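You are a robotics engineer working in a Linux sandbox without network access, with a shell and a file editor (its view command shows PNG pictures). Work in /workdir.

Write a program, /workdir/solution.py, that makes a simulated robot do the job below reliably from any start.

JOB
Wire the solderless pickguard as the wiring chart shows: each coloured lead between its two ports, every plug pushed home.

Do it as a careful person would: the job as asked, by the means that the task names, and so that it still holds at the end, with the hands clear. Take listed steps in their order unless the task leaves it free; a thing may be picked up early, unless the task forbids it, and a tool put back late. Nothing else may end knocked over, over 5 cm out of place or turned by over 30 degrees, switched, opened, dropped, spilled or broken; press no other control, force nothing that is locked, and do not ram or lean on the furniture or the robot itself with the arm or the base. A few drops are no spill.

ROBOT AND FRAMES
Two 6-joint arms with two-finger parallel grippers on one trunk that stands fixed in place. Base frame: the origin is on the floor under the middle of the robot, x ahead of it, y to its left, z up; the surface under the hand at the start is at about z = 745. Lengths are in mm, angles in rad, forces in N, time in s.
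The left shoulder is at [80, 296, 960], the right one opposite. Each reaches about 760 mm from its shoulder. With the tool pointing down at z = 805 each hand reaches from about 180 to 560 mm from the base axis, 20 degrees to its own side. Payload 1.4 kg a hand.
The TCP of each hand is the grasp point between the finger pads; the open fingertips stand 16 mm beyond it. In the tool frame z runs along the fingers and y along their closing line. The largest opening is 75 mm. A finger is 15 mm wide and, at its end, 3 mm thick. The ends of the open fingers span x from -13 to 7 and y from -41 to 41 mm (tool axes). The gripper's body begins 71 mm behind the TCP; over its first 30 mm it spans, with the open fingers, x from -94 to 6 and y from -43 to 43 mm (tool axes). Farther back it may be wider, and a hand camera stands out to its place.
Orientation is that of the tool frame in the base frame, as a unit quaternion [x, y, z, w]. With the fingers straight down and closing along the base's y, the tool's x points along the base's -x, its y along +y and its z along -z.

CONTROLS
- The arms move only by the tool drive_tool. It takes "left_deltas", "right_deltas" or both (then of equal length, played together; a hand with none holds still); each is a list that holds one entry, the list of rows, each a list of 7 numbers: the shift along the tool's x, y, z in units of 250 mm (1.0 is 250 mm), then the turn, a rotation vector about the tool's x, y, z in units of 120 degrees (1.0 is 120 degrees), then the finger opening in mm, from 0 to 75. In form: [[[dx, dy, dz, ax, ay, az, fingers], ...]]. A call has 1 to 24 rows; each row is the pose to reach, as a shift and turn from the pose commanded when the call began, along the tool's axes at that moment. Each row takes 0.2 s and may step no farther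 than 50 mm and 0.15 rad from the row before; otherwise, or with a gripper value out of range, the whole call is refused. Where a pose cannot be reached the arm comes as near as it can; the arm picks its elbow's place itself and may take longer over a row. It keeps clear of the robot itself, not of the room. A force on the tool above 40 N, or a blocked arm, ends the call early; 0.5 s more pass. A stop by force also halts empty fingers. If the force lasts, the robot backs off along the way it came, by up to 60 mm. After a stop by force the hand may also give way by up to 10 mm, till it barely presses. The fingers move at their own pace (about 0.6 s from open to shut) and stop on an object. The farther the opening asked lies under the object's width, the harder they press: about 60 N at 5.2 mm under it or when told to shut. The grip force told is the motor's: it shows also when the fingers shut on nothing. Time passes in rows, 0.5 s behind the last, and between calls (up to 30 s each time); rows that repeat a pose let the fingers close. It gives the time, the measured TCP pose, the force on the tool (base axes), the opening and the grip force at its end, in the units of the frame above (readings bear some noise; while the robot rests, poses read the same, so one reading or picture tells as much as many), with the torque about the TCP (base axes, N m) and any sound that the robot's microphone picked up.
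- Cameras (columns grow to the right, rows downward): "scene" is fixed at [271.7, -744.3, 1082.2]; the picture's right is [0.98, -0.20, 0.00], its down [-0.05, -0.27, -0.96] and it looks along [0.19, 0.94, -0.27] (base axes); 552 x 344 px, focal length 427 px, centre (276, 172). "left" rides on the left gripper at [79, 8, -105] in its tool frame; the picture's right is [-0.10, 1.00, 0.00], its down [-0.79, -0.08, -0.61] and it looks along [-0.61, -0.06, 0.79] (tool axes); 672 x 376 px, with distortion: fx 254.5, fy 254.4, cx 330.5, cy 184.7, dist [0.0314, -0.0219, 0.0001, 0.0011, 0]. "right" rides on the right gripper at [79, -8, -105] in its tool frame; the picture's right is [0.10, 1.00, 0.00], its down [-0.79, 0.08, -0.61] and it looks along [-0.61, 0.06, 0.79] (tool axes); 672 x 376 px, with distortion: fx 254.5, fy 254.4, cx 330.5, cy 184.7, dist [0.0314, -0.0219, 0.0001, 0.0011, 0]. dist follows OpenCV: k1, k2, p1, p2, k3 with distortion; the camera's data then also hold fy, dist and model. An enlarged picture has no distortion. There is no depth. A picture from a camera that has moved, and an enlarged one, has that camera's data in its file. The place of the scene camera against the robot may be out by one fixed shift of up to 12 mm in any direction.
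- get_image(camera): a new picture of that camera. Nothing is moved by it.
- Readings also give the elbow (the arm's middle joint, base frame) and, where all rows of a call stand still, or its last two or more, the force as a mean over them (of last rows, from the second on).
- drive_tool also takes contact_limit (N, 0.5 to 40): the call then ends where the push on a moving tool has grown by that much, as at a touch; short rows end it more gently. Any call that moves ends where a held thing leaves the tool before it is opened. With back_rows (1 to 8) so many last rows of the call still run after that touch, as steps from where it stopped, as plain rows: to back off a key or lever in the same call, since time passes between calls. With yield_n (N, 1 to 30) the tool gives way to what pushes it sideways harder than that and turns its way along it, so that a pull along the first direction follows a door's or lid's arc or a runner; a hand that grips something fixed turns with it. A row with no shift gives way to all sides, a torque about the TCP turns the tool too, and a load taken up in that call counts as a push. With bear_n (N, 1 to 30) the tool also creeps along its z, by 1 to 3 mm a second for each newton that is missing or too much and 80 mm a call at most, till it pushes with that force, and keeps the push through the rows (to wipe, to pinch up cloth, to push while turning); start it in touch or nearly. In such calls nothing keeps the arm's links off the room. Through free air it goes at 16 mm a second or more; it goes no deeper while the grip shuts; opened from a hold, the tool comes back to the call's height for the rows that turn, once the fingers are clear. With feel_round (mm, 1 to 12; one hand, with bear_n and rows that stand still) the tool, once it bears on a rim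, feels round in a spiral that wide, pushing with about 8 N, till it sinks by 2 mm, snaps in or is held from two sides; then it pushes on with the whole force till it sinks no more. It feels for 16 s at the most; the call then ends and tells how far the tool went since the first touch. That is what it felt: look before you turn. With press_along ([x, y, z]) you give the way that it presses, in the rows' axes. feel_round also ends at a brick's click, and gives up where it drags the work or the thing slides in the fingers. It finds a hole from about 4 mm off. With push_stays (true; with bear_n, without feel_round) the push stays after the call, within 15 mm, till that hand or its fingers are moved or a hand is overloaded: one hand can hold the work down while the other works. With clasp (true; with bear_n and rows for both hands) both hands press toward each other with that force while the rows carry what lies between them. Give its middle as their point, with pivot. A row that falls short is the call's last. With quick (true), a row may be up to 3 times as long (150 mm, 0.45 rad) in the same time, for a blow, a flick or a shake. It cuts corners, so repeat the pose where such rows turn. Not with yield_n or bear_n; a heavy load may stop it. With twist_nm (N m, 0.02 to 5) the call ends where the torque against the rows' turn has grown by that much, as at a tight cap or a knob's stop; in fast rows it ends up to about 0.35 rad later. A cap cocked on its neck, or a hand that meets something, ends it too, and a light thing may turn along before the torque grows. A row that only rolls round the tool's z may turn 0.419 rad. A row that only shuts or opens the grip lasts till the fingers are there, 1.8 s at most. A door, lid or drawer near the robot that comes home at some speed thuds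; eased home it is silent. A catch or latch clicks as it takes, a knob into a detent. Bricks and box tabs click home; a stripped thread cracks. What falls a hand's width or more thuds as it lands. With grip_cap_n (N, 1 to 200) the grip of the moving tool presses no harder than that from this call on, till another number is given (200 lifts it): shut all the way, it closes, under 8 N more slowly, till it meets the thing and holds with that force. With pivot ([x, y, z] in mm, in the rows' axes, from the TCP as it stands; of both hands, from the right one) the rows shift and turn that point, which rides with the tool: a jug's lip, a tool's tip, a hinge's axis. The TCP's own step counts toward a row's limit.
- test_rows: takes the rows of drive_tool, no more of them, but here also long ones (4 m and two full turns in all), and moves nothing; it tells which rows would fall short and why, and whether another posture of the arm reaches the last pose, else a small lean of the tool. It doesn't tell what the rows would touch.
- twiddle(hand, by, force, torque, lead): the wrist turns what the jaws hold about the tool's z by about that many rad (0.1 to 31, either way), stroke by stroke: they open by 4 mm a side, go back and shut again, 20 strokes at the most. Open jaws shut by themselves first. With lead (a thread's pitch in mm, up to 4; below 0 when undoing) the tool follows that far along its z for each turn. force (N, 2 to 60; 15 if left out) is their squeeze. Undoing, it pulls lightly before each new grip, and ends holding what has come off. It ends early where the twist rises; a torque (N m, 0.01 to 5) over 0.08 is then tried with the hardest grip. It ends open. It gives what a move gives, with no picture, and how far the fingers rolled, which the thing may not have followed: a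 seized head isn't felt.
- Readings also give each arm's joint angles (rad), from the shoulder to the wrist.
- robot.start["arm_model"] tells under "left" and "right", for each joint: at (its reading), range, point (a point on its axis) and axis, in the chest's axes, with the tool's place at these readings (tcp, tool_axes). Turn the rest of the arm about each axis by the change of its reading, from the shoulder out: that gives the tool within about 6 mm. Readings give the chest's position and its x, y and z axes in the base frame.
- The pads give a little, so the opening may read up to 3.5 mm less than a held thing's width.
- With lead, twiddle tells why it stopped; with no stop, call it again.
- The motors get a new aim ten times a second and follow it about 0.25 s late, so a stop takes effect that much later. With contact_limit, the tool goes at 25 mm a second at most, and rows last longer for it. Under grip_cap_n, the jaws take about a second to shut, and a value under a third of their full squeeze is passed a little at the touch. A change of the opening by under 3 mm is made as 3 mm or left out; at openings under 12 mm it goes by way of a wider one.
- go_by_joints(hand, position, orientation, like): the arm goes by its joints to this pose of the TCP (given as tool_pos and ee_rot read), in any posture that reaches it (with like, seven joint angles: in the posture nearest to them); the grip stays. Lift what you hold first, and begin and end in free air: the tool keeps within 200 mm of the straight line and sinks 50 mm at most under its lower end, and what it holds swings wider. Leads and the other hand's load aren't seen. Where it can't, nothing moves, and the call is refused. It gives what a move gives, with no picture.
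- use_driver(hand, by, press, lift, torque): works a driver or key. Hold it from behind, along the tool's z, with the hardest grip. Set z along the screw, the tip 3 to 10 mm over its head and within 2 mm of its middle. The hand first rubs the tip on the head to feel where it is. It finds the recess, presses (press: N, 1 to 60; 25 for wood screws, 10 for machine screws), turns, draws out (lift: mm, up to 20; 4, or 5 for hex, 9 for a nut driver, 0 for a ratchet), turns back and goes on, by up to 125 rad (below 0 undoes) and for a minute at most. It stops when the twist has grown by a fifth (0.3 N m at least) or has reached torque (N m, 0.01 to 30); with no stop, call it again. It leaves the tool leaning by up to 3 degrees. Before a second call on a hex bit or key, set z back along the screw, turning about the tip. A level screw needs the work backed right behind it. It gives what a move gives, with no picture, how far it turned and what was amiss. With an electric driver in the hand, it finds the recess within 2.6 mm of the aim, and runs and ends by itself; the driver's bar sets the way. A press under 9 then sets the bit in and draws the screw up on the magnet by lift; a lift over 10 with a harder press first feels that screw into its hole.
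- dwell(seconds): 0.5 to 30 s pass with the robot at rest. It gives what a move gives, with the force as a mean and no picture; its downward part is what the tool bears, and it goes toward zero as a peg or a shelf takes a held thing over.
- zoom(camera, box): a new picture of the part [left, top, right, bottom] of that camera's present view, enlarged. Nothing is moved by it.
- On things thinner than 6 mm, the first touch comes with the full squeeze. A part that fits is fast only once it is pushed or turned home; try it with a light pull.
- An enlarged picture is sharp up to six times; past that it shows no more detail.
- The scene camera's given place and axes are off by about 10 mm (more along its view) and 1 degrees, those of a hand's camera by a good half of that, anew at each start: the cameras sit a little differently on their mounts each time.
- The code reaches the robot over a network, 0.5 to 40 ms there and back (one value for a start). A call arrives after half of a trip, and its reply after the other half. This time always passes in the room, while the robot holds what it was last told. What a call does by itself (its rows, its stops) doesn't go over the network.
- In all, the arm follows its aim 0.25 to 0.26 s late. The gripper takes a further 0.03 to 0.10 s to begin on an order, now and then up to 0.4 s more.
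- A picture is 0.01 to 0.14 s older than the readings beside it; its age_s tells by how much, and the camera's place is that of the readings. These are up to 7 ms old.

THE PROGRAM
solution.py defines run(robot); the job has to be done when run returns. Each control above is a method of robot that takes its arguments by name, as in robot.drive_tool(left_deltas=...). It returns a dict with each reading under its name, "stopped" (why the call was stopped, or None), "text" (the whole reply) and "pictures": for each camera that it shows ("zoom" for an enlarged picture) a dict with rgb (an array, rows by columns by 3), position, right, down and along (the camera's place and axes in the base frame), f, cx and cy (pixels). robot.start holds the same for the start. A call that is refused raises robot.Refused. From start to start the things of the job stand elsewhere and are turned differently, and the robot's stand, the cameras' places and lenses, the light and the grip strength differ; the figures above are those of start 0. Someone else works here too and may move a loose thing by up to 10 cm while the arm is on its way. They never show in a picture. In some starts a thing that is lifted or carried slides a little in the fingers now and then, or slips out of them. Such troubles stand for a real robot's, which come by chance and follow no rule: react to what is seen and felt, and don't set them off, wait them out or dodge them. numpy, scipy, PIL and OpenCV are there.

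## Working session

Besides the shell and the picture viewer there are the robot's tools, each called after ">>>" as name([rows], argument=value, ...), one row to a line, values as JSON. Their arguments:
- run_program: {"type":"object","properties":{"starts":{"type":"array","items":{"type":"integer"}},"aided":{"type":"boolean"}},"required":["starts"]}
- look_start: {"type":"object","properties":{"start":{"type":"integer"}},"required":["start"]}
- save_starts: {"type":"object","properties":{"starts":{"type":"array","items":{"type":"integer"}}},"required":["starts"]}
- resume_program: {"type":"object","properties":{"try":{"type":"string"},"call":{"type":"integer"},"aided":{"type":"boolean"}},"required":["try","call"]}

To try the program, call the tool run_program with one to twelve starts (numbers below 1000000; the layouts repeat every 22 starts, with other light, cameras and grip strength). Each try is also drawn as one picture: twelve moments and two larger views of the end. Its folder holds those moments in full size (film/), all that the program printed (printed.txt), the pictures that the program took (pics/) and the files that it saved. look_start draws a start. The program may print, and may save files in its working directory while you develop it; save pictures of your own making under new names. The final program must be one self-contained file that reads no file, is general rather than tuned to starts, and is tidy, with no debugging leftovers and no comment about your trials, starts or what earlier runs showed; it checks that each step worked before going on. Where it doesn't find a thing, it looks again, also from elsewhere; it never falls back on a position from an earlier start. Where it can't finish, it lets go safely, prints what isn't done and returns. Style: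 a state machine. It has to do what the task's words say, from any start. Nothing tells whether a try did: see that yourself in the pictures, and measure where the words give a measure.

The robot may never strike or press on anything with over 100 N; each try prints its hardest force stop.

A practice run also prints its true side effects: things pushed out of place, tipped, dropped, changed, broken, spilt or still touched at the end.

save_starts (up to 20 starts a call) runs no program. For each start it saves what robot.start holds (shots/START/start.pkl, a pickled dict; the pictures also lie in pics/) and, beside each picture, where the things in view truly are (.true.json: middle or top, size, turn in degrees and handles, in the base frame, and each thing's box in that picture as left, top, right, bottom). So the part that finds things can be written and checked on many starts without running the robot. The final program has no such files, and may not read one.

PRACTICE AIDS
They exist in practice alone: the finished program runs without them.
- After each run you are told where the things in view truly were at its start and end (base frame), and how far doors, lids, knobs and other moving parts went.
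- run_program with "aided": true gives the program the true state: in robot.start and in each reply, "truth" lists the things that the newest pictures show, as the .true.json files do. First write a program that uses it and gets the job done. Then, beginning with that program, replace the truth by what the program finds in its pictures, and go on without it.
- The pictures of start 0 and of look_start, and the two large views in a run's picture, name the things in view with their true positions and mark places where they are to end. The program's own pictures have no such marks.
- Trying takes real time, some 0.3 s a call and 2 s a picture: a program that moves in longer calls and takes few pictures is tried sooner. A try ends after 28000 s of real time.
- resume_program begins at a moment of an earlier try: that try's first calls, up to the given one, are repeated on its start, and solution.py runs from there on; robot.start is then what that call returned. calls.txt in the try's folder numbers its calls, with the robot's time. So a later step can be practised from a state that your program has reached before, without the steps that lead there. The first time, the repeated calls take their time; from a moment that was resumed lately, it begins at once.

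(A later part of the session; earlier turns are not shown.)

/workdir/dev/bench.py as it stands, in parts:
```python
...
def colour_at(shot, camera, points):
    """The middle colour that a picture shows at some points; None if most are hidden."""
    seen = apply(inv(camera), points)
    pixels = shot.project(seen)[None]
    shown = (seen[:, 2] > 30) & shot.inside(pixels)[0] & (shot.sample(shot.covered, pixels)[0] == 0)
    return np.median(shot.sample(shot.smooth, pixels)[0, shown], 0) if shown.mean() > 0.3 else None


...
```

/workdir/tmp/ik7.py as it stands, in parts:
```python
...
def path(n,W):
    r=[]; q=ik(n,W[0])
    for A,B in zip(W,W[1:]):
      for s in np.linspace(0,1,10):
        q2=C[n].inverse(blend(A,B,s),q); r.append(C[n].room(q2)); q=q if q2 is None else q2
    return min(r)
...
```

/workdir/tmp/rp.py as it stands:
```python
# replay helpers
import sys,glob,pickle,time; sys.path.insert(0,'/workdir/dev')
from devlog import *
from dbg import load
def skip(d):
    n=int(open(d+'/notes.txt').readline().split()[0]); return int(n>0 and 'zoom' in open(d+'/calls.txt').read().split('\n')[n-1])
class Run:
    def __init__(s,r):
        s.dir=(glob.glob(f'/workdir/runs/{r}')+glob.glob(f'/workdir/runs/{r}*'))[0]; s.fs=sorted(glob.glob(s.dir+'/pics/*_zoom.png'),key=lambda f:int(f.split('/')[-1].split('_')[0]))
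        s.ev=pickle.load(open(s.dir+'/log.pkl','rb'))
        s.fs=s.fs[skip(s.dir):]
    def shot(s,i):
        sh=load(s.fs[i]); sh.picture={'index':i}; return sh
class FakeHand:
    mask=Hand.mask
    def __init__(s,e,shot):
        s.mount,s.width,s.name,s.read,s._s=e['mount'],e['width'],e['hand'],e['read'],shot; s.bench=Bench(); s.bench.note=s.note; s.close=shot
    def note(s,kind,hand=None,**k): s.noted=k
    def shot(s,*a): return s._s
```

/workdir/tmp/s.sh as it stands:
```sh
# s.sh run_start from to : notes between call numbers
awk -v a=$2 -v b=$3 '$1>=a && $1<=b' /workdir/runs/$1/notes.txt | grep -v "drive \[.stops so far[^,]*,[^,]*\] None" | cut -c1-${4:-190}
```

```bash
cd /workdir/runs; for s in 335 351 334; do echo "== $s"; grep "=====" 041_start$s/notes.txt | grep -v -E "CHOOSE|LIFT|LOWER" | awk '{printf "%s:%s:%s ", $1,$4,$5} END {print ""}'; done; cd ../tmp; ./s.sh 041_start365 20 60 200
```

```text
== 335
0:CALIBRATE:None 3:LOCATE:None 6:SURVEY:None 11:TAKE:orange 25:CATCH:orange 44:SEAT:orange 59:SEAT:orange 88:WALK:orange 100:SEAT:orange 116:WALK:orange 129:SEAT:orange 146:TAKE:black 159:CATCH:black 176:SEAT:black 191:SEAT:black 211:WALK:black 223:SEAT:black 240:WALK:black 251:SEAT:black 268:WALK:black 281:SEAT:black 299:TAKE:purple 314:CATCH:purple 329:SEAT:purple 344:SEAT:purple 363:WALK:purple 375:SEAT:purple 392:DRESS:purple 407:SEAT:purple 424:TAKE:green 439:CATCH:green 456:SEAT:green 470:SEAT:green 488:WALK:green 500:SEAT:green 516:DRESS:green 529:SEAT:green 545:CHECK:white 562:TAKE:white 576:CATCH:white 591:SEAT:white 607:SEAT:white 624:TAKE:yellow 637:CATCH:yellow 654:SEAT:yellow 669:SEAT:yellow 686:TAKE:red 699:CATCH:red 714:SEAT:red 729:SEAT:red 747:TAKE:blue 760:CATCH:blue 777:SEAT:blue 796:SEAT:blue 813:CHECK:None 847:FINISH:None 
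== 351
0:CALIBRATE:None 3:LOCATE:None 6:SURVEY:None 9:TAKE:orange 23:CATCH:orange 40:SEAT:orange 55:SEAT:orange 73:WALK:orange 85:SEAT:orange 102:WALK:orange 113:SEAT:orange 130:WALK:orange 141:SEAT:orange 157:WALK:orange 168:SEAT:orange 185:TAKE:black 198:CATCH:black 215:SEAT:black 230:SEAT:black 248:WALK:black 262:SEAT:black 279:WALK:black 290:SEAT:black 307:WALK:black 318:SEAT:black 335:WALK:black 346:SEAT:black 363:WALK:black 374:SEAT:black 392:TAKE:purple 407:CATCH:purple 426:SEAT:purple 441:SEAT:purple 459:WALK:purple 471:SEAT:purple 488:WALK:purple 499:SEAT:purple 516:WALK:purple 527:SEAT:purple 544:DRESS:purple 557:SEAT:purple 574:TAKE:green 587:CATCH:green 604:SEAT:green 618:SEAT:green 637:WALK:green 653:SEAT:green 669:DRESS:green 680:SEAT:green 696:CHECK:white 708:TAKE:white 722:CATCH:white 741:SEAT:white 757:SEAT:white 774:TAKE:yellow 787:CATCH:yellow 804:SEAT:yellow 819:SEAT:yellow 837:TAKE:red 850:CATCH:red 869:SEAT:red 884:SEAT:red 904:TAKE:blue 917:CATCH:blue 934:SEAT:blue 950:SEAT:blue 966:CHECK:None 990:FINISH:None 
== 334
0:CALIBRATE:None 3:LOCATE:None 6:SURVEY:None 13:TAKE:orange 27:CATCH:orange 44:SEAT:orange 60:SEAT:orange 78:WALK:orange 92:SEAT:orange 109:WALK:orange 120:SEAT:orange 137:WALK:orange 148:SEAT:orange 164:WALK:orange 175:SEAT:orange 192:TAKE:black 205:CATCH:black 222:SEAT:black 238:SEAT:black 259:WALK:black 275:SEAT:black 292:WALK:black 307:SEAT:black 324:WALK:black 335:SEAT:black 353:WALK:black 366:SEAT:black 383:WALK:black 394:SEAT:black 412:TAKE:purple 427:CATCH:purple 444:SEAT:purple 459:SEAT:purple 477:WALK:purple 489:SEAT:purple 506:WALK:purple 517:SEAT:purple 534:WALK:purple 545:SEAT:purple 562:DRESS:purple 575:SEAT:purple 592:TAKE:green 605:CATCH:green 620:SEAT:green 635:SEAT:green 659:WALK:green 671:SEAT:green 688:DRESS:green 699:SEAT:green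 716:CHECK:white 728:TAKE:white 742:CATCH:white 761:SEAT:white 777:SEAT:white 795:TAKE:yellow 808:CATCH:yellow 825:SEAT:yellow 841:SEAT:yellow 859:TAKE:red 874:CATCH:red 889:SEAT:red 905:SEAT:red 923:TAKE:blue 936:CATCH:blue 951:SEAT:blue 968:SEAT:blue 986:CHECK:None 1010:FINISH:None 
21 t17.0 l   fix [-82.67 280.43  44.43] jump [-0.22  0.24 -0.29] 0.2 deg share 0.79 615 [10, 11] w 10.9
21 t17.0 l     held [ 1.67  0.   20.36] lean 10.5 a -0.3 t -1.0 score 2.96 [11]
21 t17.0 ===== LIFT white ['SELECTOR N', 'NECK'] real 22 cpu 2
23 t22.7 ===== CATCH white ['SELECTOR N', 'NECK'] real 28 cpu 2
26 t31.4 r     loose  [121.84  51.6  452.88] up [-41.52 -39.43] yaw 170 share 0.71 219 [12] merit 0.97 off 4 deg [-13.37   0.68   7.11]
28 t38.7 r     loose  [123.77  49.49 451.85] up [-41.87 -39.02] yaw 171 share 0.85 212 [13] merit 1.13 off 1 deg [-2.71 -0.62 -1.24]
30 t41.4 r     loose  [122.43  51.68 452.46] up [-41.3  -39.62] yaw 162 share 0.79 211 [14] merit 1.01 off 2 deg [2.42 0.01 1.05]
32 t44.8 r     held [ 5.68  0.   20.78] lean 24.5 a -0.3 t 0.5 score 2.68 [15]
32 t44.8 ===== LOWER white ['SELECTOR N', 'NECK'] real 71 cpu 12
32 t44.8 l      glide k=0 of=1 detour=0.0 margin=18.0
35 t51.9 l   fix [ 19.05 204.74 157.53] jump [0.28 0.54 0.85] 0.4 deg share 0.85 1274 [16] w 10.9
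36 t51.9 r again [-91.02  60.93 206.86] share 0.40 706 [17]
38 t54.3 r lost [-91.08  61.15 207.03] share 0.39 705 [18]
38 t54.3 !!!!! TROUBLE the right camera does not recognise the board
39 t54.3 SCENE 19
39 t54.3 ===== RECOVER white ['SELECTOR N', 'NECK'] real 95 cpu 14
41 t57.6 ===== LOWER white ['SELECTOR N', 'NECK'] real 97 cpu 14
43 t58.3 l   fix [ 17.27 204.63 154.74] jump [ 0.1   0.36 -0.32] 0.1 deg share 0.83 1318 [20] w 10.9
44 t58.3 r again [-102.85   64.35  202.49] share 0.85 862 [21]
46 t60.7 r   fix [  7.71  85.03 149.87] jump [-9.43 -0.39 -3.27] 0.5 deg share 0.84 863 [22] w 10.9
48 t62.6 r   fix [ 15.56  92.12 104.4 ] jump [-0.32  0.31  1.55] 0.2 deg share 0.86 920 [23] w 10.9
48 t62.6 ===== SEAT white ['SELECTOR N', 'NECK'] real 113 cpu 16
48 t62.6 r      carry tilt=0 stops=0 of=0
50 t63.9 r   fix [16.04 90.93 94.28] jump [ 0.22 -0.01 -0.96] 0.2 deg share 0.85 911 [24] w 10.9
53 t66.0 r   fix [15.37 90.63 89.99] jump [-1.53  1.5  -0.1 ] 0.2 deg share 0.82 925 [25, 26] w 10.9
53 t66.0 r     held [ 5.62  0.   20.9 ] lean 23.5 a 0.1 t -1.0 score 3.07 [26]
53 t66.0 r      line miss=[-0.89  0.53  4.55] F=[0.3 0.8 0.9]
54 t68.3 r      line miss=[-0.16 -0.78  3.08]
55 t70.4 r      line miss=[1.17 0.45 2.83]
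```

```bash
cd /workdir/tmp; cat > q1.py <<'E'
import os
from rp import *
rows=[]
for run in ['036','038','039','041']:
    for d in sorted(glob.glob(f'/workdir/runs/{run}_start*')):
        if not os.path.exists(d+'/log.pkl'): continue
        R=Run(os.path.basename(d))
        for e in R.ev:
            if e['kind']=='standing' and e['plug'][2].startswith('rack'):
                off=e['frame'][:3,3]-HOLES[e['plug'][2]]
                rows.append((e['share'],np.linalg.norm(off[:2]),off[2],e['plug'][1],os.path.basename(d),e['plug'][0],e['pics']))
rows.sort(key=lambda r:r[0])
for r in rows:
    if 0.28<r[0]<0.56 or r[1]>2.5 and r[0]>0.28: print(np.round(r[:3],2),r[3:])
print(len(rows))
E
python q1.py
```

```text
[0.31 0.84 0.13] (-1, '041_start409', 'purple', [150])
[0.32 0.77 0.31] (-1, '041_start409', 'purple', [148])
[0.32 0.84 0.05] (1, '036_start79', 'orange', [98])
[0.35 7.21 2.08] (1, '039_start255', 'purple', [157])
[0.39 0.58 0.35] (1, '041_start365', 'orange', [95])
[ 0.44  1.09 -0.09] (1, '039_start255', 'orange', [104])
[0.45 6.99 2.32] (1, '041_start387', 'purple', [147])
[ 0.47  0.15 -0.03] (1, '039_start277', 'green', [201])
[0.48 0.41 0.02] (1, '041_start365', 'green', [203])
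[0.49 1.48 1.21] (1, '038_start233', 'black', [120])
[0.49 0.42 0.04] (1, '041_start358', 'green', [207])
[0.5  0.97 0.03] (1, '038_start226', 'black', [147])
[0.51 0.16 0.13] (1, '039_start224', 'orange', [10])
[0.52 0.95 0.2 ] (1, '038_start211', 'orange', [93])
[0.52 0.08 0.02] (1, '039_start255', 'green', [244])
[0.53 0.69 0.05] (1, '039_start255', 'yellow', [40])
[0.53 0.32 0.06] (1, '039_start277', 'black', [122])
[ 0.53  0.46 -0.01] (1, '039_start255', 'black', [128])
[ 0.53  0.1  -0.02] (1, '041_start331', 'black', [34])
[ 0.54  0.33 -0.11] (1, '039_start255', 'blue', [270])
[0.54 0.37 0.07] (1, '036_start75', 'black', [36])
[ 0.54  0.67 -0.04] (1, '036_start79', 'orange', [100])
[0.54 0.49 0.07] (1, '039_start229', 'black', [34])
[0.54 0.13 0.01] (1, '039_start229', 'green', [106])
[0.54 0.26 0.01] (1, '039_start237', 'black', [35])
[0.54 0.8  0.15] (1, '039_start277', 'orange', [94])
[ 0.55  0.59 -0.02] (1, '039_start299', 'orange', [92])
[0.55 1.68 0.17] (1, '036_start101', 'yellow', [35])
[0.56 0.75 0.15] (1, '041_start365', 'blue', [229])
[ 0.75  2.54 -0.15] (1, '036_start80', 'yellow', [253])
424
```

```bash
cd /workdir/tmp; RUN=041 GAMMA=.7 python mo.py 3 1 2 409:148,150 365:156,16,17,18
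```

```text
(no output)
```

View /workdir/tmp/m.png

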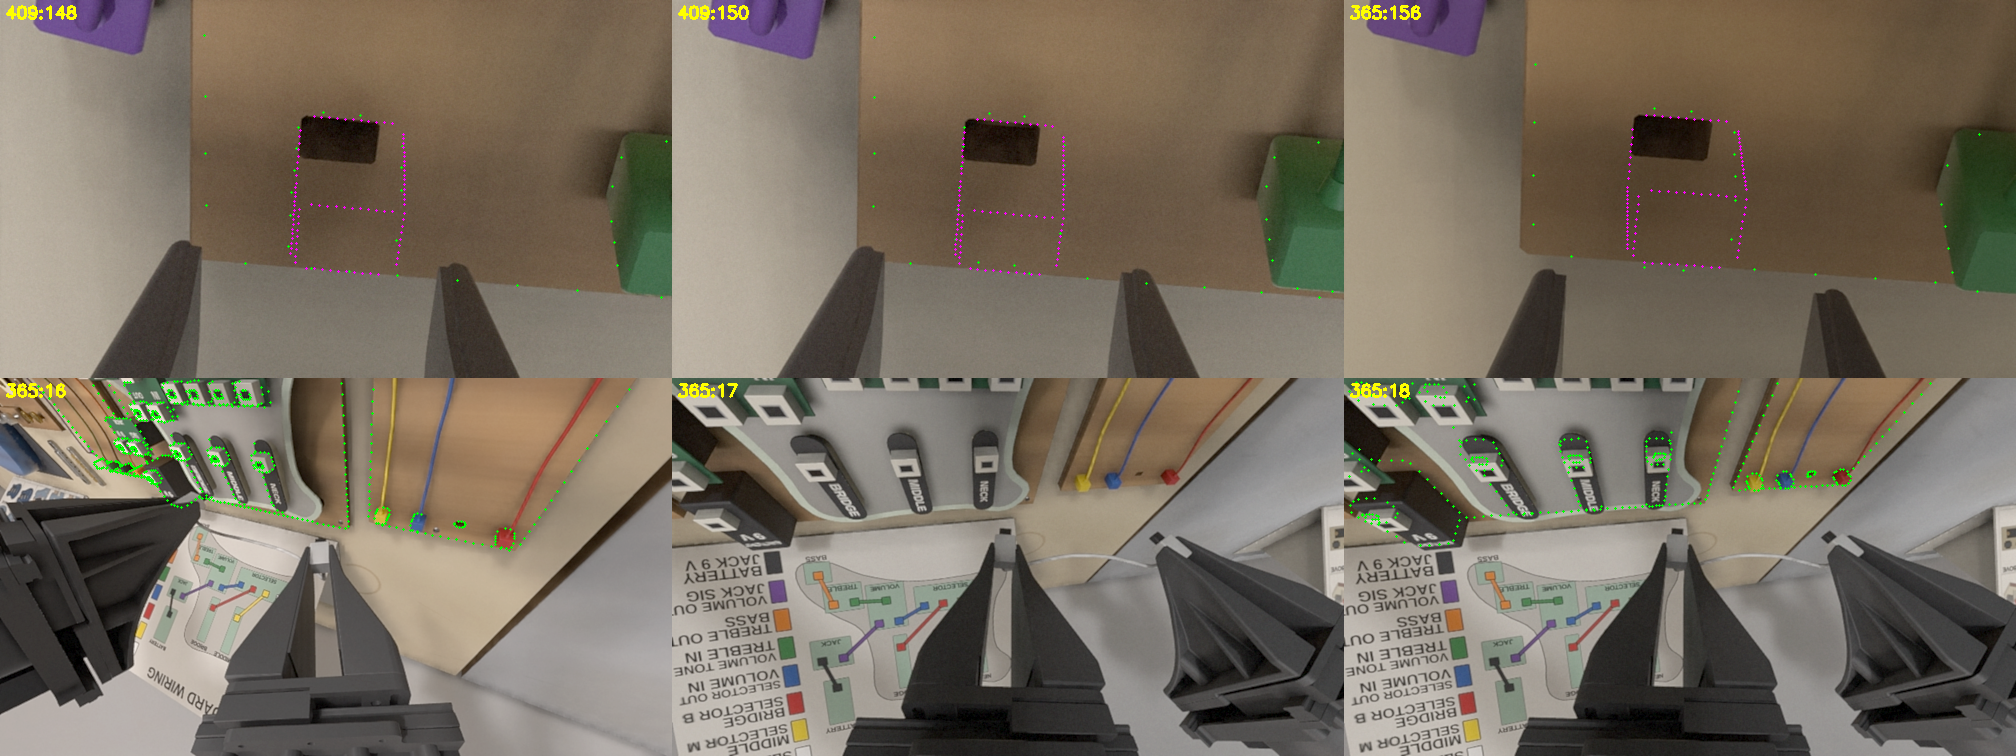

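```bash
cd /workdir; cat dev/hand.py; cat dev/bench.py
```

```text
from vision import *

# ---------------------------------------------------------------------------
# One arm with its gripper and camera
# ---------------------------------------------------------------------------


class Trouble(Exception):
    """A step did not work."""


class Stopped(Trouble):
    """The robot ended a move early."""


class Missed(Trouble):
    """A plug did not go into its port."""


class OutOfReach(Trouble):
    """An arm fell short of a row; `row` tells of which."""

    def __init__(self, name, row):
        super().__init__(f"the {name} hand cannot reach where it is to go")
        self.row = row


def pointing(place, lean=0.0, yaw=0.0):
    """The tool frame with the fingers down, leaning away from the robot by `lean` degrees."""
    return shift(*place) @ turn("z", yaw) @ turn("y", 180 - lean)


def play(moves):
    """Play a row for each aim in `moves`, a list of aims for each hand."""
    lead = next(iter(moves))
    for first in range(0, len(moves[lead]), 24):
        parts = {hand: aims[first:first + 24] for hand, aims in moves.items()}
        reply = lead.robot.drive_tool(**{f"{hand.name}_deltas": [[hand.row(aim) for aim in part]] for hand, part in parts.items()})
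        short = re.search(r"(left|right) hand out of reach\D*(\d+)(.*other arm)?", reply["text"])
        for hand in lead.bench.hands:
            hand.take(reply)
        lead.bench.sounds += " ".join(re.findall(r"heard:.*", reply["text"]))
        for hand, part in parts.items():
            hand.aim = hand.read @ twist(hand.lag) if reply["stopped"] or short else part[-1]
        lead.bench.note('drive', lead, reply=reply)  # DEV
        if reply["stopped"] or short and short[3]:
            raise Stopped(reply["stopped"] or "the arms are in each other's way")
        if short:
            raise OutOfReach(short[1], first + int(short[2]) - 1)


def rows_through(moves, pace):
    """Fill in rows between the aims, as many for each hand."""
    rows = {hand: [] for hand in moves}
    for aims in zip(*moves.values()):
        starts = [rows[hand][-1] if rows[hand] else hand.aim for hand in moves]
        steps = np.array([untwist(inv(start) @ aim) for start, aim in zip(starts, aims)])
        n = int((np.linalg.norm(steps.reshape(-1, 2, 3), axis=2) / (pace, 0.11)).max()) + 1
        for hand, start, aim in zip(moves, starts, aims):
            rows[hand] += [blend(start, aim, (k + 1) / n) for k in range(n)]
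    return rows


def go_together(moves, pace=25.0):
    """Take one hand or both through free air along poses. A piece of the way that is out of reach is cut."""
    if any(strikes(pose) for poses in moves.values() for pose in poses):
        raise Trouble("a hand would strike the bench or the chart")
    rows = rows_through({hand: [hand.aim_for(pose) for pose in poses] for hand, poses in moves.items()}, pace)
    for cut in (2, 3, 4, 6, None):
        try:
            play(rows)
            break
        except OutOfReach as trouble:
            if all(np.linalg.norm((hand.aim - aims[-1])[:3, 3]) < 12 for hand, aims in rows.items()):
                break
            if cut is None:
                raise
            rows = rows_through({hand: aims[trouble.row + cut:] or aims[-1:] for hand, aims in rows.items()}, pace)
    for hand in moves:
        hand.note_lag(0.4)
        hand.creeps = 0


class Hand:
    """Frames are in the board's frame, except `read` and `aim`, which are the robot's own figures."""

    MAX_LAG = np.array([10, 10, 10, 0.05, 0.05, 0.05])
    NOISE = np.array([0.8, 0.8, 0.8, 0.0044, 0.0044, 0.0044])
    PLAY = np.array([0.01, 0.004, 0.004, 0.008, 0.018, 0.018])

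    def __init__(self, robot, name, bench):
        self.robot, self.name, self.bench = robot, name, bench
        self.side = 1 if name == "left" else -1
        self.chain = Chain(robot.start["arm_model"][name], robot.start)
        self.take(robot.start)
        self.aim, self.opening, self.lag, self.creeps = self.read.copy(), 75.0, np.zeros(6), 0
        self.given_mount = self.mount = inv(self.read) @ Shot(robot.start["pictures"][name]).read
        self.mount_share = 0.3
        self.fixes, self.fault_sizes, self.latest = [], np.zeros(30), (np.zeros(3), np.zeros(6))
        self.plug, self.hold, self.square, self.missed = None, None, False, False
        self.wide, self.close, self.white = None, None, None

    @property
    def other(self):
        return next(hand for hand in self.bench.hands if hand is not self)

    def take(self, reply):
        get = lambda key: reply[f"{self.name}_{key}"]
        self.read = frame(Rot.from_quat(get("ee_rot")).as_matrix(), get("tool_pos"))
        self.width, self.force = get("gripper_width"), np.array(get("wrist_force"))
        self.joints = np.array(get("joint angles"))[self.chain.used]

    # The readings are some millimetres and degrees out. Each fix by the camera tells by how much.
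    # The arm's faults are estimated from all fixes, and what they leave unexplained holds near the last one.

    def error(self, read, q):
        at, rest = self.latest
        return twist(self.chain.faults(q) @ self.fault_sizes + rest * np.exp(-np.sum((read[:3, 3] - at) ** 2) / 70 ** 2))

    def learn(self, pose, keep=True):
        at, faults = self.read[:3, 3].copy(), self.chain.faults(self.joints)
        error = untwist(inv(self.bench.base @ self.read) @ pose)
        if keep:
            self.fixes = [fix for fix in self.fixes if np.linalg.norm(fix[0] - at) > 12]
            self.fixes.append((at, faults / self.NOISE[:, None], error / self.NOISE))
            A, b = np.vstack([fix[1] for fix in self.fixes]), np.hstack([fix[2] for fix in self.fixes])
            weight = np.ones(len(b))
            for _ in range(3):
                self.fault_sizes = np.linalg.solve((A.T * weight) @ A + np.eye(A.shape[1]), (A.T * weight) @ b)
                weight = 1 / (1 + ((A @ self.fault_sizes - b) / 3) ** 2)
        self.latest = at, error - faults @ self.fault_sizes

    @property
    def pose(self):
        return self.bench.base @ self.read @ self.error(self.read, self.joints)

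    def reading_for(self, pose):
        read = plain = inv(self.bench.base) @ pose
        for _ in range(2):
            read = plain @ inv(self.error(read, self.chain.solve(read).clip(self.chain.low, self.chain.high)))
        return read

    def room(self, pose):
        return -1 if strikes(pose) else self.chain.room(self.reading_for(pose))

    def swing(self, start, goal, number=6, detour=0.0):
        """Poses from a start to a goal along which all joints turn evenly, but for a detour of so many rad at half way."""
        ends = [self.chain.inverse(self.reading_for(pose), self.joints) for pose in (start, goal)]
        path = np.linspace(*ends, number) + np.sin(np.linspace(0, np.pi, number))[:, None] * detour
        reads = [(self.chain.forward(q)[0], q) for q in path.clip(self.chain.low, self.chain.high)]
        return [self.bench.base @ read @ self.error(read, q) for read, q in reads]

    def body(self, pose, opening):
        """Balls that fill the gripper, the wrist's motors and the forearm: their middles and their radii."""
        _, points, axes = self.chain.links(self.chain.solve(inv(self.bench.base) @ pose))
        arm = np.vstack([np.linspace(points[2], points[3], 10), np.linspace(points[3], points[4] + 25 * self.side * axes[4], 4)])
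        gripper = apply(pose, hand_points(opening))
        return np.vstack([gripper, apply(self.bench.base, arm)]), np.repeat((0, 36), (len(gripper), len(arm)))

    # Moving. The soft joints come to rest short of their aim, by `lag`.

    def aim_for(self, pose):
        return self.reading_for(pose) @ twist(self.lag)

    def note_lag(self, gain):
        self.lag += gain * np.clip(untwist(inv(self.read) @ self.aim) - self.lag, -self.MAX_LAG, self.MAX_LAG)

    def row(self, aim):
        step = untwist(inv(self.aim) @ aim) / ([250] * 3 + [2 * np.pi / 3] * 3)
        return [*map(float, step), self.opening]

    def go(self, poses, opening=None, pace=25.0):
        self.opening = self.opening if opening is None else float(opening)
        go_together({self: poses}, pace)

    def settle(self):
        play({self: [self.aim] * 3})

    def grip(self, opening):
        self.opening = float(opening)
        self.settle()

    def upward(self, mm):
        """The shift that takes an aim up by so much."""
        return shift(*(self.read[:3, :3] @ self.pose[2, :3] * mm))

    def rise(self, mm, pace=2.0):
        play(rows_through({self: [self.upward(mm) @ self.aim]}, pace))

    def creep(self, pose, beyond=0.0):
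        """Come down to a pose close by, and `beyond` it, with the play of each joint always taken up the same way."""
        aim = self.aim_for(pose)
        q = self.chain.inverse(aim, self.joints)
        J = self.chain.forward(q)[1]
        lift = np.linalg.lstsq(J, (0, 0, 6, 0, 0, 0), rcond=None)[0].clip(-0.05, 0.05)
        back = lift + self.PLAY * (1, *np.sign(lift[1:4]), -np.sign(J[:3, 0] @ J[:3, 4]), 1)
        near = [aim @ inv(self.chain.forward(q)[0]) @ self.chain.forward(q + k * back)[0] for k in (1, 0.7, 0.45, 0.25, 0.1, 0)]
        down = [self.upward(-mm) @ aim for mm in np.linspace(0, beyond, int(np.ceil(beyond / 1.5)) + 1)[1:]]
        play({self: rows_through({self: near[:1]}, 8)[self] + near + down})
        if not beyond:
            self.creeps += 1
            self.note_lag(1 / min(self.creeps, 5))

    # Looking

    def shot(self, point=None, zoom=1.0):
        """A picture, enlarged about a point given in the tool's frame."""
        box = np.array([0, 0, 672, 376])
        if point is not None:
            seen, half = apply(inv(self.mount), point), np.array([336, 189]) / zoom
            middle = np.clip(seen[:2] / seen[2] * 254.5 + (330.5, 184.7), half, box[2:] - half)
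            box = np.r_[middle - half, middle + half]
        picture = self.robot.zoom(camera=self.name, box=[int(v) for v in box])["pictures"]["zoom"]
        shot = Shot(picture)
        shot.picture = picture  # DEV
        return self.mask(shot)

    def mask(self, shot, margin=1.2):
        """Mark where the grippers hide the view; the margin is in mm at the fingertips."""
        hulls = [apply(inv(self.mount), hull) for hull in hand_hulls(self.width)]
        beside = inv(self.pose @ self.mount) @ self.other.pose
        if np.linalg.norm(beside[:3, 3]) < 260:
            hulls += [hull for hull in (apply(beside, h) for h in hand_hulls(self.other.width)) if hull[:, 2].min() > 10]
        shot.covered = shot.silhouette(hulls, margin * shot.f / 145)
        return shot

    def calibrate(self):
        """Find the camera's place on the gripper from the look of the fingertips. Tells whether they showed well."""
        shot, edges, fits = self.shot((0, 0, 8), 2.2), finger_edges(self.width), []
        shot.covered[:] = 0
        for depth in range(-18, 19, 6):
            start = self.given_mount @ shift(0, 0, depth)
            start = slid(start, shot, Trace(shot, edges, start).best_shift(shot.f * 0.1), 140 - depth)
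            fits.append(Fit([shot], lambda eye: edges, self.given_mount, doubt(np.eye(4), 10, 0.7), (6, 4, 3, 2, 2), start))
        best = max(fits, key=lambda fit: fit.good)
        self.bench.note('calibrate', self, fit=best)  # DEV
        if best.share > self.mount_share:
            self.mount, self.mount_share = best.camera, best.share
        return best.share > 0.75

    def fit_board(self, prior, information, reach, step, variants):
        """The best fit of the board to the wide picture, searched within `reach` pixels of each variant of the prior."""
        starts = []
        for camera in (prior @ variant for variant in variants):
            trace = Trace(self.wide, self.bench.edges(camera[:3, 3]), camera)
            if len(trace) < 60:
                raise Trouble(f"the {self.name} camera does not face the board")
            score, pixels = trace.match(reach, step)
            starts.append((score, slid(camera, self.wide, pixels, np.median(trace.edges.point[:, 2]))))
        fits = [Fit([self.wide], self.bench.edges, prior, information, (7, 5, 4, 3, 2, 2), start)
                for _, start in sorted(starts, key=lambda item: -item[0])[:4]]
        return max(fits, key=lambda fit: fit.share)

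    def sight_board(self):
        """Take a wide picture and fit the board to it, searching farther if it is not where it is expected."""
        self.wide, prior = self.shot(), self.pose @ self.mount
        fit = self.fit_board(prior, doubt(inv(self.mount), 4, 1.5), 8, 1, [np.eye(4)])
        if fit.share < 0.62:
            variants = [shift(0, 0, depth) @ turn("z", roll) for depth in (-15, 0, 15) for roll in (-4, 0, 4)]
            fit = max(fit, self.fit_board(prior, doubt(inv(self.mount), 15, 4), 45, 3, variants), key=lambda fit: fit.share)
        return fit

    def fix(self, close=None, keep=True):
        """Find the tool's pose from a picture of the board; with `close`, also from an enlarged one about that point."""
        fit = self.sight_board()
        if fit.share < 0.48 or np.linalg.norm((fit.camera @ inv(self.mount) - self.pose)[:3, 3]) > 5:
            self.bench.note('again', self, fit=fit)  # DEV
            self.settle()
            fit = self.sight_board()
        prior = self.pose @ self.mount  # DEV
        if fit.share < 0.48:
            self.bench.note('lost', self, fit=fit)  # DEV
            raise Trouble(f"the {self.name} camera does not recognise the board")
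        if close is not None:
            self.close = self.shot(close, 5.5)
            fit = Fit([self.wide, self.close], self.bench.edges, fit.camera, doubt(inv(self.mount), 4, 1.5), (4, 3, 2, 2))
        self.bench.note('fix', self, fit=fit, prior=prior, close=close)  # DEV
        self.learn(fit.camera @ inv(self.mount), keep)
from hand import *

# ---------------------------------------------------------------------------
# What is known of the bench
# ---------------------------------------------------------------------------


class Plug:
    """`facing` is 1 where the cord leaves along the board's x, and -1 where it leaves against it.

    `hanging` is the direction, in the plug's frame, that points up when it hangs from its cord.
    """

    def __init__(self, colour, facing, hole):
        self.colour, self.facing, self.hole = colour, facing, hole
        self.row, self.hanging = HOLES[hole][1], STRAIGHT
        self.proud, self.presses, self.looks, self.releases = False, 0, 0, 0

    def frame_in(self, hole, height=0.0):
        return shift(*(HOLES[hole] + height * UP)) @ turn("z", 90 - 90 * self.facing)


class Bench:
    def __init__(self):
        self.base = np.eye(4)
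        self.hands, self.plugs, self.sounds = [], [], ""
        self.fixed_edges, self.fixed_boxes = board_model()
        self.plug_edges = Edges.box((-5, 5, -6, 6, 0, BODY), ANY, 2.0, 1.0)
        self.note = lambda *a, **k: None  # DEV

    def partner(self, plug):
        return next(other for other in self.plugs if other.colour == plug.colour and other is not plug)

    def boxes(self):
        plugs = [np.repeat(HOLES[plug.hole], 2) + (-5, 5, -6, 6, 0, BODY) for plug in self.plugs if plug.hole]
        return np.vstack([self.fixed_boxes, *plugs])

    def shown(self, edges, eye):
        edges = edges.seen_from(eye)
        return edges[~behind(edges.surface + 0.2 * unit(edges.out), eye, self.boxes())]

    def edges(self, eye):
        """The edges that show from a place."""
        plugs = [self.plug_edges.moved(shift(*HOLES[plug.hole])) for plug in self.plugs if plug.hole]
        return self.shown(Edges.join([self.fixed_edges, *plugs]), eye)

    def clear_height(self, places, reach=14.0):
        """The top of whatever stands within `reach` of each place."""
        boxes, xy = self.boxes(), np.asarray(places)[:, None, :2]
        gap = np.linalg.norm(np.maximum(0, np.maximum(boxes[:, [0, 2]] - xy, xy - boxes[:, [1, 3]])), axis=2)
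        return np.where(gap < reach, boxes[:, 5], 0).max(1)


def board_candidates(shot):
    """Likely frames of the board in the base frame, from the pattern of its green circuit boards."""
    cell, level = 3.0, 745 + DECK
    x, y = np.mgrid[100:760:cell, -450:450:cell]
    seen = apply(inv(shot.read), np.stack([x, y, np.full_like(x, level)], -1))
    pixels = shot.project(seen)
    rgb = shot.sample(shot.smooth, pixels) / np.median(shot.smooth.max(2))
    visible = shot.inside(pixels) & (seen[..., 2] > 50) & (shot.sample(shot.covered, pixels) == 0)
    green = np.clip(((rgb[..., 1] - rgb[..., 0]) / (rgb.sum(2) + 0.15) - 0.02) * 12, 0, 1)
    evidence = np.where(visible, green - 0.3, 0).astype(np.float32)
    found = []
    for yaw in range(-24, 25, 4):
        grid = np.mgrid[-60:61, -60:61].transpose(1, 2, 0) * cell @ turn("z", yaw)[:2, :2]
        u, v = grid[..., 0], grid[..., 1]
        pattern = np.any([(u > a) & (u < b) & (v > c) & (v < d) for a, b, c, d in CIRCUIT_BOARDS], 0).astype(np.float32)
        pattern -= 0.7 * cv2.GaussianBlur(pattern, (0, 0), 5)
        score = cv2.filter2D(evidence, -1, pattern, borderType=cv2.BORDER_CONSTANT)
        at = np.unravel_index(score.argmax(), score.shape)
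        found.append((score[at], shift(x[at], y[at], level - DECK) @ turn("z", yaw)))
    return [board for _, board in sorted(found, key=lambda item: -item[0])[:3]]


def find_board(shot, bench):
    """The best fit of the board's edges to a picture taken from above."""
    fits = []
    for board in board_candidates(shot):
        for rise in (-14, 0, 14):
            camera = inv(board) @ shot.read
            middle = apply(inv(camera), (-45, -20, DECK))
            camera = camera @ shift(*(-unit(middle) * rise))
            trace = Trace(shot, bench.edges(camera[:3, 3]), camera)
            if len(trace) > 300:
                start = slid(camera, shot, trace.best_shift(7), middle[2])
                fits.append(Fit([shot], bench.edges, camera, doubt(shift(*middle), 15, 5), (7, 6, 5, 4, 3, 3, 2, 2), start))
                if fits[-1].share > 0.66:
                    return fits[-1]
    return max((fit for fit in fits if fit.share > 0.5), key=lambda fit: fit.good, default=None)


def colour_at(shot, camera, points):
    """The middle colour that a picture shows at some points; None if most are hidden."""
    seen = apply(inv(camera), points)
    pixels = shot.project(seen)[None]
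    shown = (seen[:, 2] > 30) & shot.inside(pixels)[0] & (shot.sample(shot.covered, pixels)[0] == 0)
    return np.median(shot.sample(shot.smooth, pixels)[0, shown], 0) if shown.mean() > 0.3 else None


def white_of(hand):
    """The colour of the ports' white tops in the hand's last wide picture."""
    rims = [HOLES[port] + (x, y, 0) for port in PORTS for x, y in ((-6, -6), (-6, 6), (-5, 0), (0, 7), (0, -7))]
    camera = hand.pose @ hand.mount
    colours = [colour_at(hand.wide, camera, points) for points in np.reshape(rims, (len(PORTS), -1, 3))]
    return np.percentile([colour for colour in colours if colour is not None], 60, axis=0)


def unlike(rgb, colour):
    """How far colours, as shares of white, are from a named one, in usual deviations."""
    rgb, known = np.maximum(rgb, 0.02), np.array(COLOURS[colour])
    total = rgb.sum(-1)
    hue = np.linalg.norm(rgb / total[..., None] - known / known.sum(), axis=-1)
    return np.hypot(hue / 0.035, np.log(total / known.sum()) / 0.35)


def read_racks(hands):
    """The colour of the lead in each row of the racks; None if too many rows are hidden."""
    inside = np.mgrid[-2:3:2, -2:3:2, 7:14:3].reshape(3, -1).T
    names, cost = list(CHART), np.zeros((len(RACK_ROWS), len(CHART)))
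    for row, y in enumerate(RACK_ROWS):
        hand = hands[y < 0]
        seen = [colour_at(hand.wide, hand.pose @ hand.mount, inside + (x, y, RACK_TOP)) for x in RACK_ENDS]
        seen = [rgb / hand.white for rgb in seen if rgb is not None]
        if seen:
            rgb = max(seen, key=lambda rgb: unlike(rgb, "wood"))
            cost[row] = [min(unlike(rgb, name), 6) for name in names]
    rows, columns = linear_sum_assignment(cost)
    hands[0].bench.note('colours', cost=np.round(cost[rows, columns], 1), names=[names[column] for column in columns])  # DEV
    return [names[column] for column in columns] if (~cost.any(1)).sum() < 2 else None
```

```bash
cd /workdir/tmp; cat rp.py; cat ../dev/devlog.py; cat devstub.py
```

```text
# replay helpers
import sys,glob,pickle,time; sys.path.insert(0,'/workdir/dev')
from devlog import *
from dbg import load
def skip(d):
    n=int(open(d+'/notes.txt').readline().split()[0]); return int(n>0 and 'zoom' in open(d+'/calls.txt').read().split('\n')[n-1])
class Run:
    def __init__(s,r):
        s.dir=(glob.glob(f'/workdir/runs/{r}')+glob.glob(f'/workdir/runs/{r}*'))[0]; s.fs=sorted(glob.glob(s.dir+'/pics/*_zoom.png'),key=lambda f:int(f.split('/')[-1].split('_')[0]))
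        s.ev=pickle.load(open(s.dir+'/log.pkl','rb'))
        s.fs=s.fs[skip(s.dir):]
    def shot(s,i):
        sh=load(s.fs[i]); sh.picture={'index':i}; return sh
class FakeHand:
    mask=Hand.mask
    def __init__(s,e,shot):
        s.mount,s.width,s.name,s.read,s._s=e['mount'],e['width'],e['hand'],e['read'],shot; s.bench=Bench(); s.bench.note=s.note; s.close=shot
    def note(s,kind,hand=None,**k): s.noted=k
    def shot(s,*a): return s._s
"""development logging"""
import machine
from machine import *
import pickle,time,traceback
np.set_printoptions(precision=2,suppress=True,linewidth=220)
class Spy:
    def __init__(s,robot): s.r=robot; s.start=robot.start; s.Refused=robot.Refused; s.n=0; s.z=-1; s.last=robot.start
    def __getattr__(s,k):
        f=getattr(s.r,k)
        def g(**kw):
            r=f(**kw); s.n+=1; s.lastany=r; s.last=r if 't' in r else s.last
            if k=='zoom': s.z+=1; r['pictures']['zoom']['index']=s.z
            return r
        return g
def snapshot(job):
    hs=[{k:(job.bench.plugs.index(v) if k=='plug' and v else v) for k,v in vars(h).items() if k not in('robot','bench','wide','close')} for h in job.hands]
    return dict(hands=hs,base=job.bench.base,plugs=[dict(vars(p)) for p in job.bench.plugs],pivot=job.pivot,colour=job.colour,targets={h.name:t for h,t in job.targets.items()},first=job.first and job.first.name,setbacks=job.setbacks.copy(),lean=job.planner and {(h.name,p):l for (h,p),l in job.planner.lean.items()})
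def restore(job,s):
    b=job.bench; b.base=s['base']; b.plugs=[]
    for d in s['plugs']: p=Plug(d['colour'],d['facing'],'NECK'); vars(p).update(d); b.plugs.append(p)
    N={h.name:h for h in job.hands}
    for h,d in zip(job.hands,s['hands']):
        vars(h).update(d); h.chain.level=h.chain.links(h.chain.LEVEL); h.plug=None if d['plug'] is None else b.plugs[d['plug']]
    job.pivot,job.colour,job.setbacks=s['pivot'],s['colour'],s['setbacks']; job.targets={N[k]:v for k,v in s['targets'].items()}; job.first=N.get(s['first'])
    if s['lean']: job.planner=Planner(b); pass
class Log:
    def __init__(s,spy,hook=None): s.spy=spy; s.ev=[]; s.f=open('notes.txt','w'); s.hook=hook; s.snaps={}; s.t0=time.time(); s.say('start',time.strftime('%H:%M:%S')); s.c0=time.process_time()
    def say(s,*a): print(f"{s.spy.n} t{s.spy.last['t']}",*a,file=s.f,flush=True)
    def __call__(s,kind,hand=None,**k):
        if kind in('state','trouble'):
            job=k['job']; s.snaps[s.spy.n]=pickle.dumps((snapshot(job),k['state'].name if kind=='state' else 'RECOVER'))
            if kind=='state': s.say('=====',k['state'].name,job.colour,list(job.targets.values()),'real %.0f cpu %.0f'%(time.time()-s.t0,time.process_time()-s.c0))
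            else: s.say('!!!!! TROUBLE',k['trouble'])
            if s.hook: s.hook(kind,job,k.get('state'))
            return
        e=dict(kind=kind,n=s.spy.n); fit=k.pop('fit',None); plug=k.pop('plug',None)
        if hand is not None: e.update(hand=hand.name,mount=hand.mount,width=hand.width,read=hand.read,joints=hand.joints,pose=hand.pose,plugs=[(p.colour,p.facing,p.hole) for p in hand.bench.plugs])
        if fit is not None: e.update(camera=fit.camera,share=fit.share,count=fit.count,pics=[t.shot.picture.get('index') for t in getattr(fit,'traces',[])])
        if plug is not None: e['plug']=(plug.colour,plug.facing,plug.hole)
        h=hand.name[0] if hand else ''
        if kind=='drive':
            ex=[l for l in k['reply']['text'].split('\n') if not l.startswith(('left_','right_','chest','t:','left joints','right joints','stops so far'))]
            if ex or k['reply']['stopped']: s.say(h,'drive',ex,k['reply']['stopped'],'F',hand.force,'w',hand.width)
            return
        e.update(k); s.ev.append(e)
        if kind=='fix':
            T=fit.camera@inv(hand.mount); P=k['prior']@inv(hand.mount)
            s.say(h,'  fix',T[:3,3],'jump',T[:3,3]-P[:3,3],'%.1f deg share %.2f'%(angle(T,P),fit.share),fit.count,e['pics'],'w',hand.width)
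        elif 'frame' in k:
            F=k['frame']; s.say(h,'   ',kind,e.get('plug',''),F[:3,3],'up',np.degrees(F[:3,2][:2]),'yaw %.0f'%np.degrees(np.arctan2(F[1,0],F[0,0])),'share %.2f'%fit.share,fit.count,e['pics'],*(['merit %.2f'%k['merit'],'off %.0f deg'%angle(inv(fit.camera),k['expected']),(inv(fit.camera)-k['expected'])[:3,3]] if 'merit' in k else []))
        elif kind=='held': H=k['hold']; s.say(h,'    held',H[:3,3],'lean %.1f a %.1f t %.1f score %.2f'%(lean_of(H),k['a'],k['t'],k['sc']),k['pics'])
        elif fit is not None: s.say(h,kind,fit.camera[:3,3],'share %.2f'%fit.share,fit.count,e['pics'])
        else: s.say(h,'    ',kind,*[f'{a}={np.round(b,2) if isinstance(b,(float,np.ndarray)) else b}' for a,b in k.items() if a!='camera'])
    def save(s): pickle.dump(s.ev,open('log.pkl','wb')); pickle.dump(s.snaps,open('snaps.pkl','wb'))
def launch(robot,hook=None,resume=None,body=None,state=None):
    """resume=(run folder prefix, call number as in notes.txt)"""
    import glob
    spy=Spy(robot); first=None
    if resume:
        snap,first=pickle.loads(pickle.load(open(glob.glob(f'/workdir/runs/{resume[0]}*')[0]+'/snaps.pkl','rb'))[resume[1]])
        spy.start=dict(pickle.load(open('/workdir/shots/0/start.pkl','rb'))); spy.n=resume[1]; spy.last=robot.start if 't' in robot.start else {'t':0}
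    job=Job(spy); log=job.bench.note=Log(spy,hook)
    if resume: restore(job,snap); first=State[state or first]; job.calibrate=lambda: first
    try:
        if body: body(job)
        else: job.run()
    except StopIteration: pass
    finally: log.say('END real %.0f cpu %.0f'%(time.time()-log.t0,time.process_time()-log.c0)); log.save()
    return job
def overview(job,y=0,x=-60,z=150,hand=None):
    hand=hand or job.hands[int(job.planner.leftward((x,y,0))<0)]
    travel(hand,pointing((x,y,z),20),75); s=hand.shot((20,0,90),2); job.bench.note('OVERVIEW',hand,pics=[s.picture['index']])
def scene(job,p,zoom=3):
    c=job.robot.start['pictures']['scene']; bench=job.bench
    d=apply(inv(bench.base),p)-c['position'];u=c['cx']+c['f']*d@c['right']/(d@c['along']);v=c['cy']+c['f']*d@c['down']/(d@c['along']);w,h=276/zoom,172/zoom
    u=np.clip(u,w,552-w);v=np.clip(v,h,344-h)
    r=job.robot.zoom(camera='scene',box=[int(u-w),int(v-h),int(u+w),int(v+h)]); bench.note.say('SCENE',r['pictures']['zoom']['index']); return r
import sys; sys.path.insert(0,'/workdir/dev')
from devlog import *
def hook(kind,job,state):
    if kind=='trouble':
        scene(job,(0,0,200),1.0)
        if sum(job.setbacks.values())>=6: raise StopIteration
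def run(robot): launch(robot,hook)
```

```bash
cd /workdir/tmp; cat > q2.py <<'E'
import os
from rp import *
mouth = np.mgrid[-1:2, -2:3, 0:1].reshape(3, -1).T
rim = [*product((-4, 4), range(-4, 5, 2), [0]), *product((-2, 0, 2), (-5.2, 5.2), [0])]
A=[];B=[]
for run in ['038','039','041']:
    for d in sorted(glob.glob(f'/workdir/runs/{run}_start*')):
        if not os.path.exists(d+'/log.pkl'): continue
        R=Run(os.path.basename(d))
        for e in R.ev:
            if e['kind']=='standing' and e['pose'][2,3]<120:
                sh=R.shot(e['pics'][0]); cam=e['pose']@e['mount']; port=e['plug'][2]
                dark,light=(colour_at(sh,cam,HOLES[port]+p) for p in (mouth,rim))
                if dark is None or light is None: print('none',d,e['plug']); continue
                (A if e['share']>0.36 else B).append((dark.mean()/light.min(),dark.mean()/light.mean(),e['share'],os.path.basename(d),e['plug'],e['pics']))
A.sort(); B.sort()
for r in A[:6]: print('A',np.round(r[:3],2),r[3:])
print(len(A), min(r[1] for r in A))
for r in B[::4]+B[-8:]: print('B',np.round(r[:3],2),r[3:])
E
python q2.py
```

```text
A [0.09 0.07 0.45] ('041_start387', ('purple', 1, 'rack -80 -319'), [147])
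A [0.75 0.64 0.56] ('038_start203', ('black', 1, 'JACK SIG'), [97])
A [0.78 0.67 0.73] ('038_start199', ('white', 1, 'NECK'), [290])
A [0.81 0.69 0.57] ('041_start344', ('black', 1, 'BRIDGE'), [110])
A [0.84 0.75 0.72] ('038_start203', ('black', 1, 'BRIDGE'), [110])
A [0.85 0.83 0.5 ] ('038_start202', ('black', 1, 'BRIDGE'), [166])
489 0.07442509
B [0.08 0.06 0.12] ('038_start233', ('purple', 1, 'rack -80 -319'), [148])
B [0.11 0.07 0.13] ('039_start255', ('purple', 1, 'rack -80 -319'), [155])
B [0.12 0.09 0.13] ('041_start365', ('purple', 1, 'rack -80 -319'), [151])
B [0.13 0.08 0.13] ('039_start299', ('purple', 1, 'rack -80 -319'), [144])
B [0.16 0.12 0.12] ('038_start211', ('purple', 1, 'rack -80 -319'), [143])
B [0.17 0.14 0.16] ('041_start409', ('purple', 1, 'rack -80 -319'), [145])
B [0.25 0.15 0.25] ('039_start277', ('purple', -1, 'rack +80 -319'), [154])
B [0.28 0.19 0.31] ('041_start409', ('purple', -1, 'rack +80 -319'), [150])
B [0.36 0.22 0.14] ('038_start204', ('red', 1, 'rack -80 +319'), [78])
B [0.37 0.24 0.14] ('039_start270', ('red', 1, 'rack -80 +319'), [75])
B [0.38 0.24 0.14] ('039_start248', ('red', 1, 'rack -80 +319'), [73])
B [0.44 0.26 0.14] ('038_start226', ('red', 1, 'rack -80 +319'), [71])
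B [0.59 0.36 0.14] ('038_start226', ('red', 1, 'rack -80 +319'), [69])
B [0.42 0.26 0.14] ('038_start204', ('red', 1, 'rack -80 +319'), [76])
B [0.44 0.23 0.17] ('039_start299', ('purple', -1, 'rack +80 -319'), [149])
B [0.44 0.26 0.14] ('038_start226', ('red', 1, 'rack -80 +319'), [71])
B [0.45 0.28 0.14] ('039_start248', ('red', 1, 'rack -80 +319'), [71])
B [0.47 0.29 0.12] ('041_start336', ('red', 1, 'rack -80 +319'), [73])
B [0.48 0.3  0.14] ('039_start270', ('red', 1, 'rack -80 +319'), [73])
B [0.59 0.36 0.14] ('038_start226', ('red', 1, 'rack -80 +319'), [69])
B [1.63 0.95 0.35] ('039_start277', ('purple', 1, 'JACK SIG'), [275])
```

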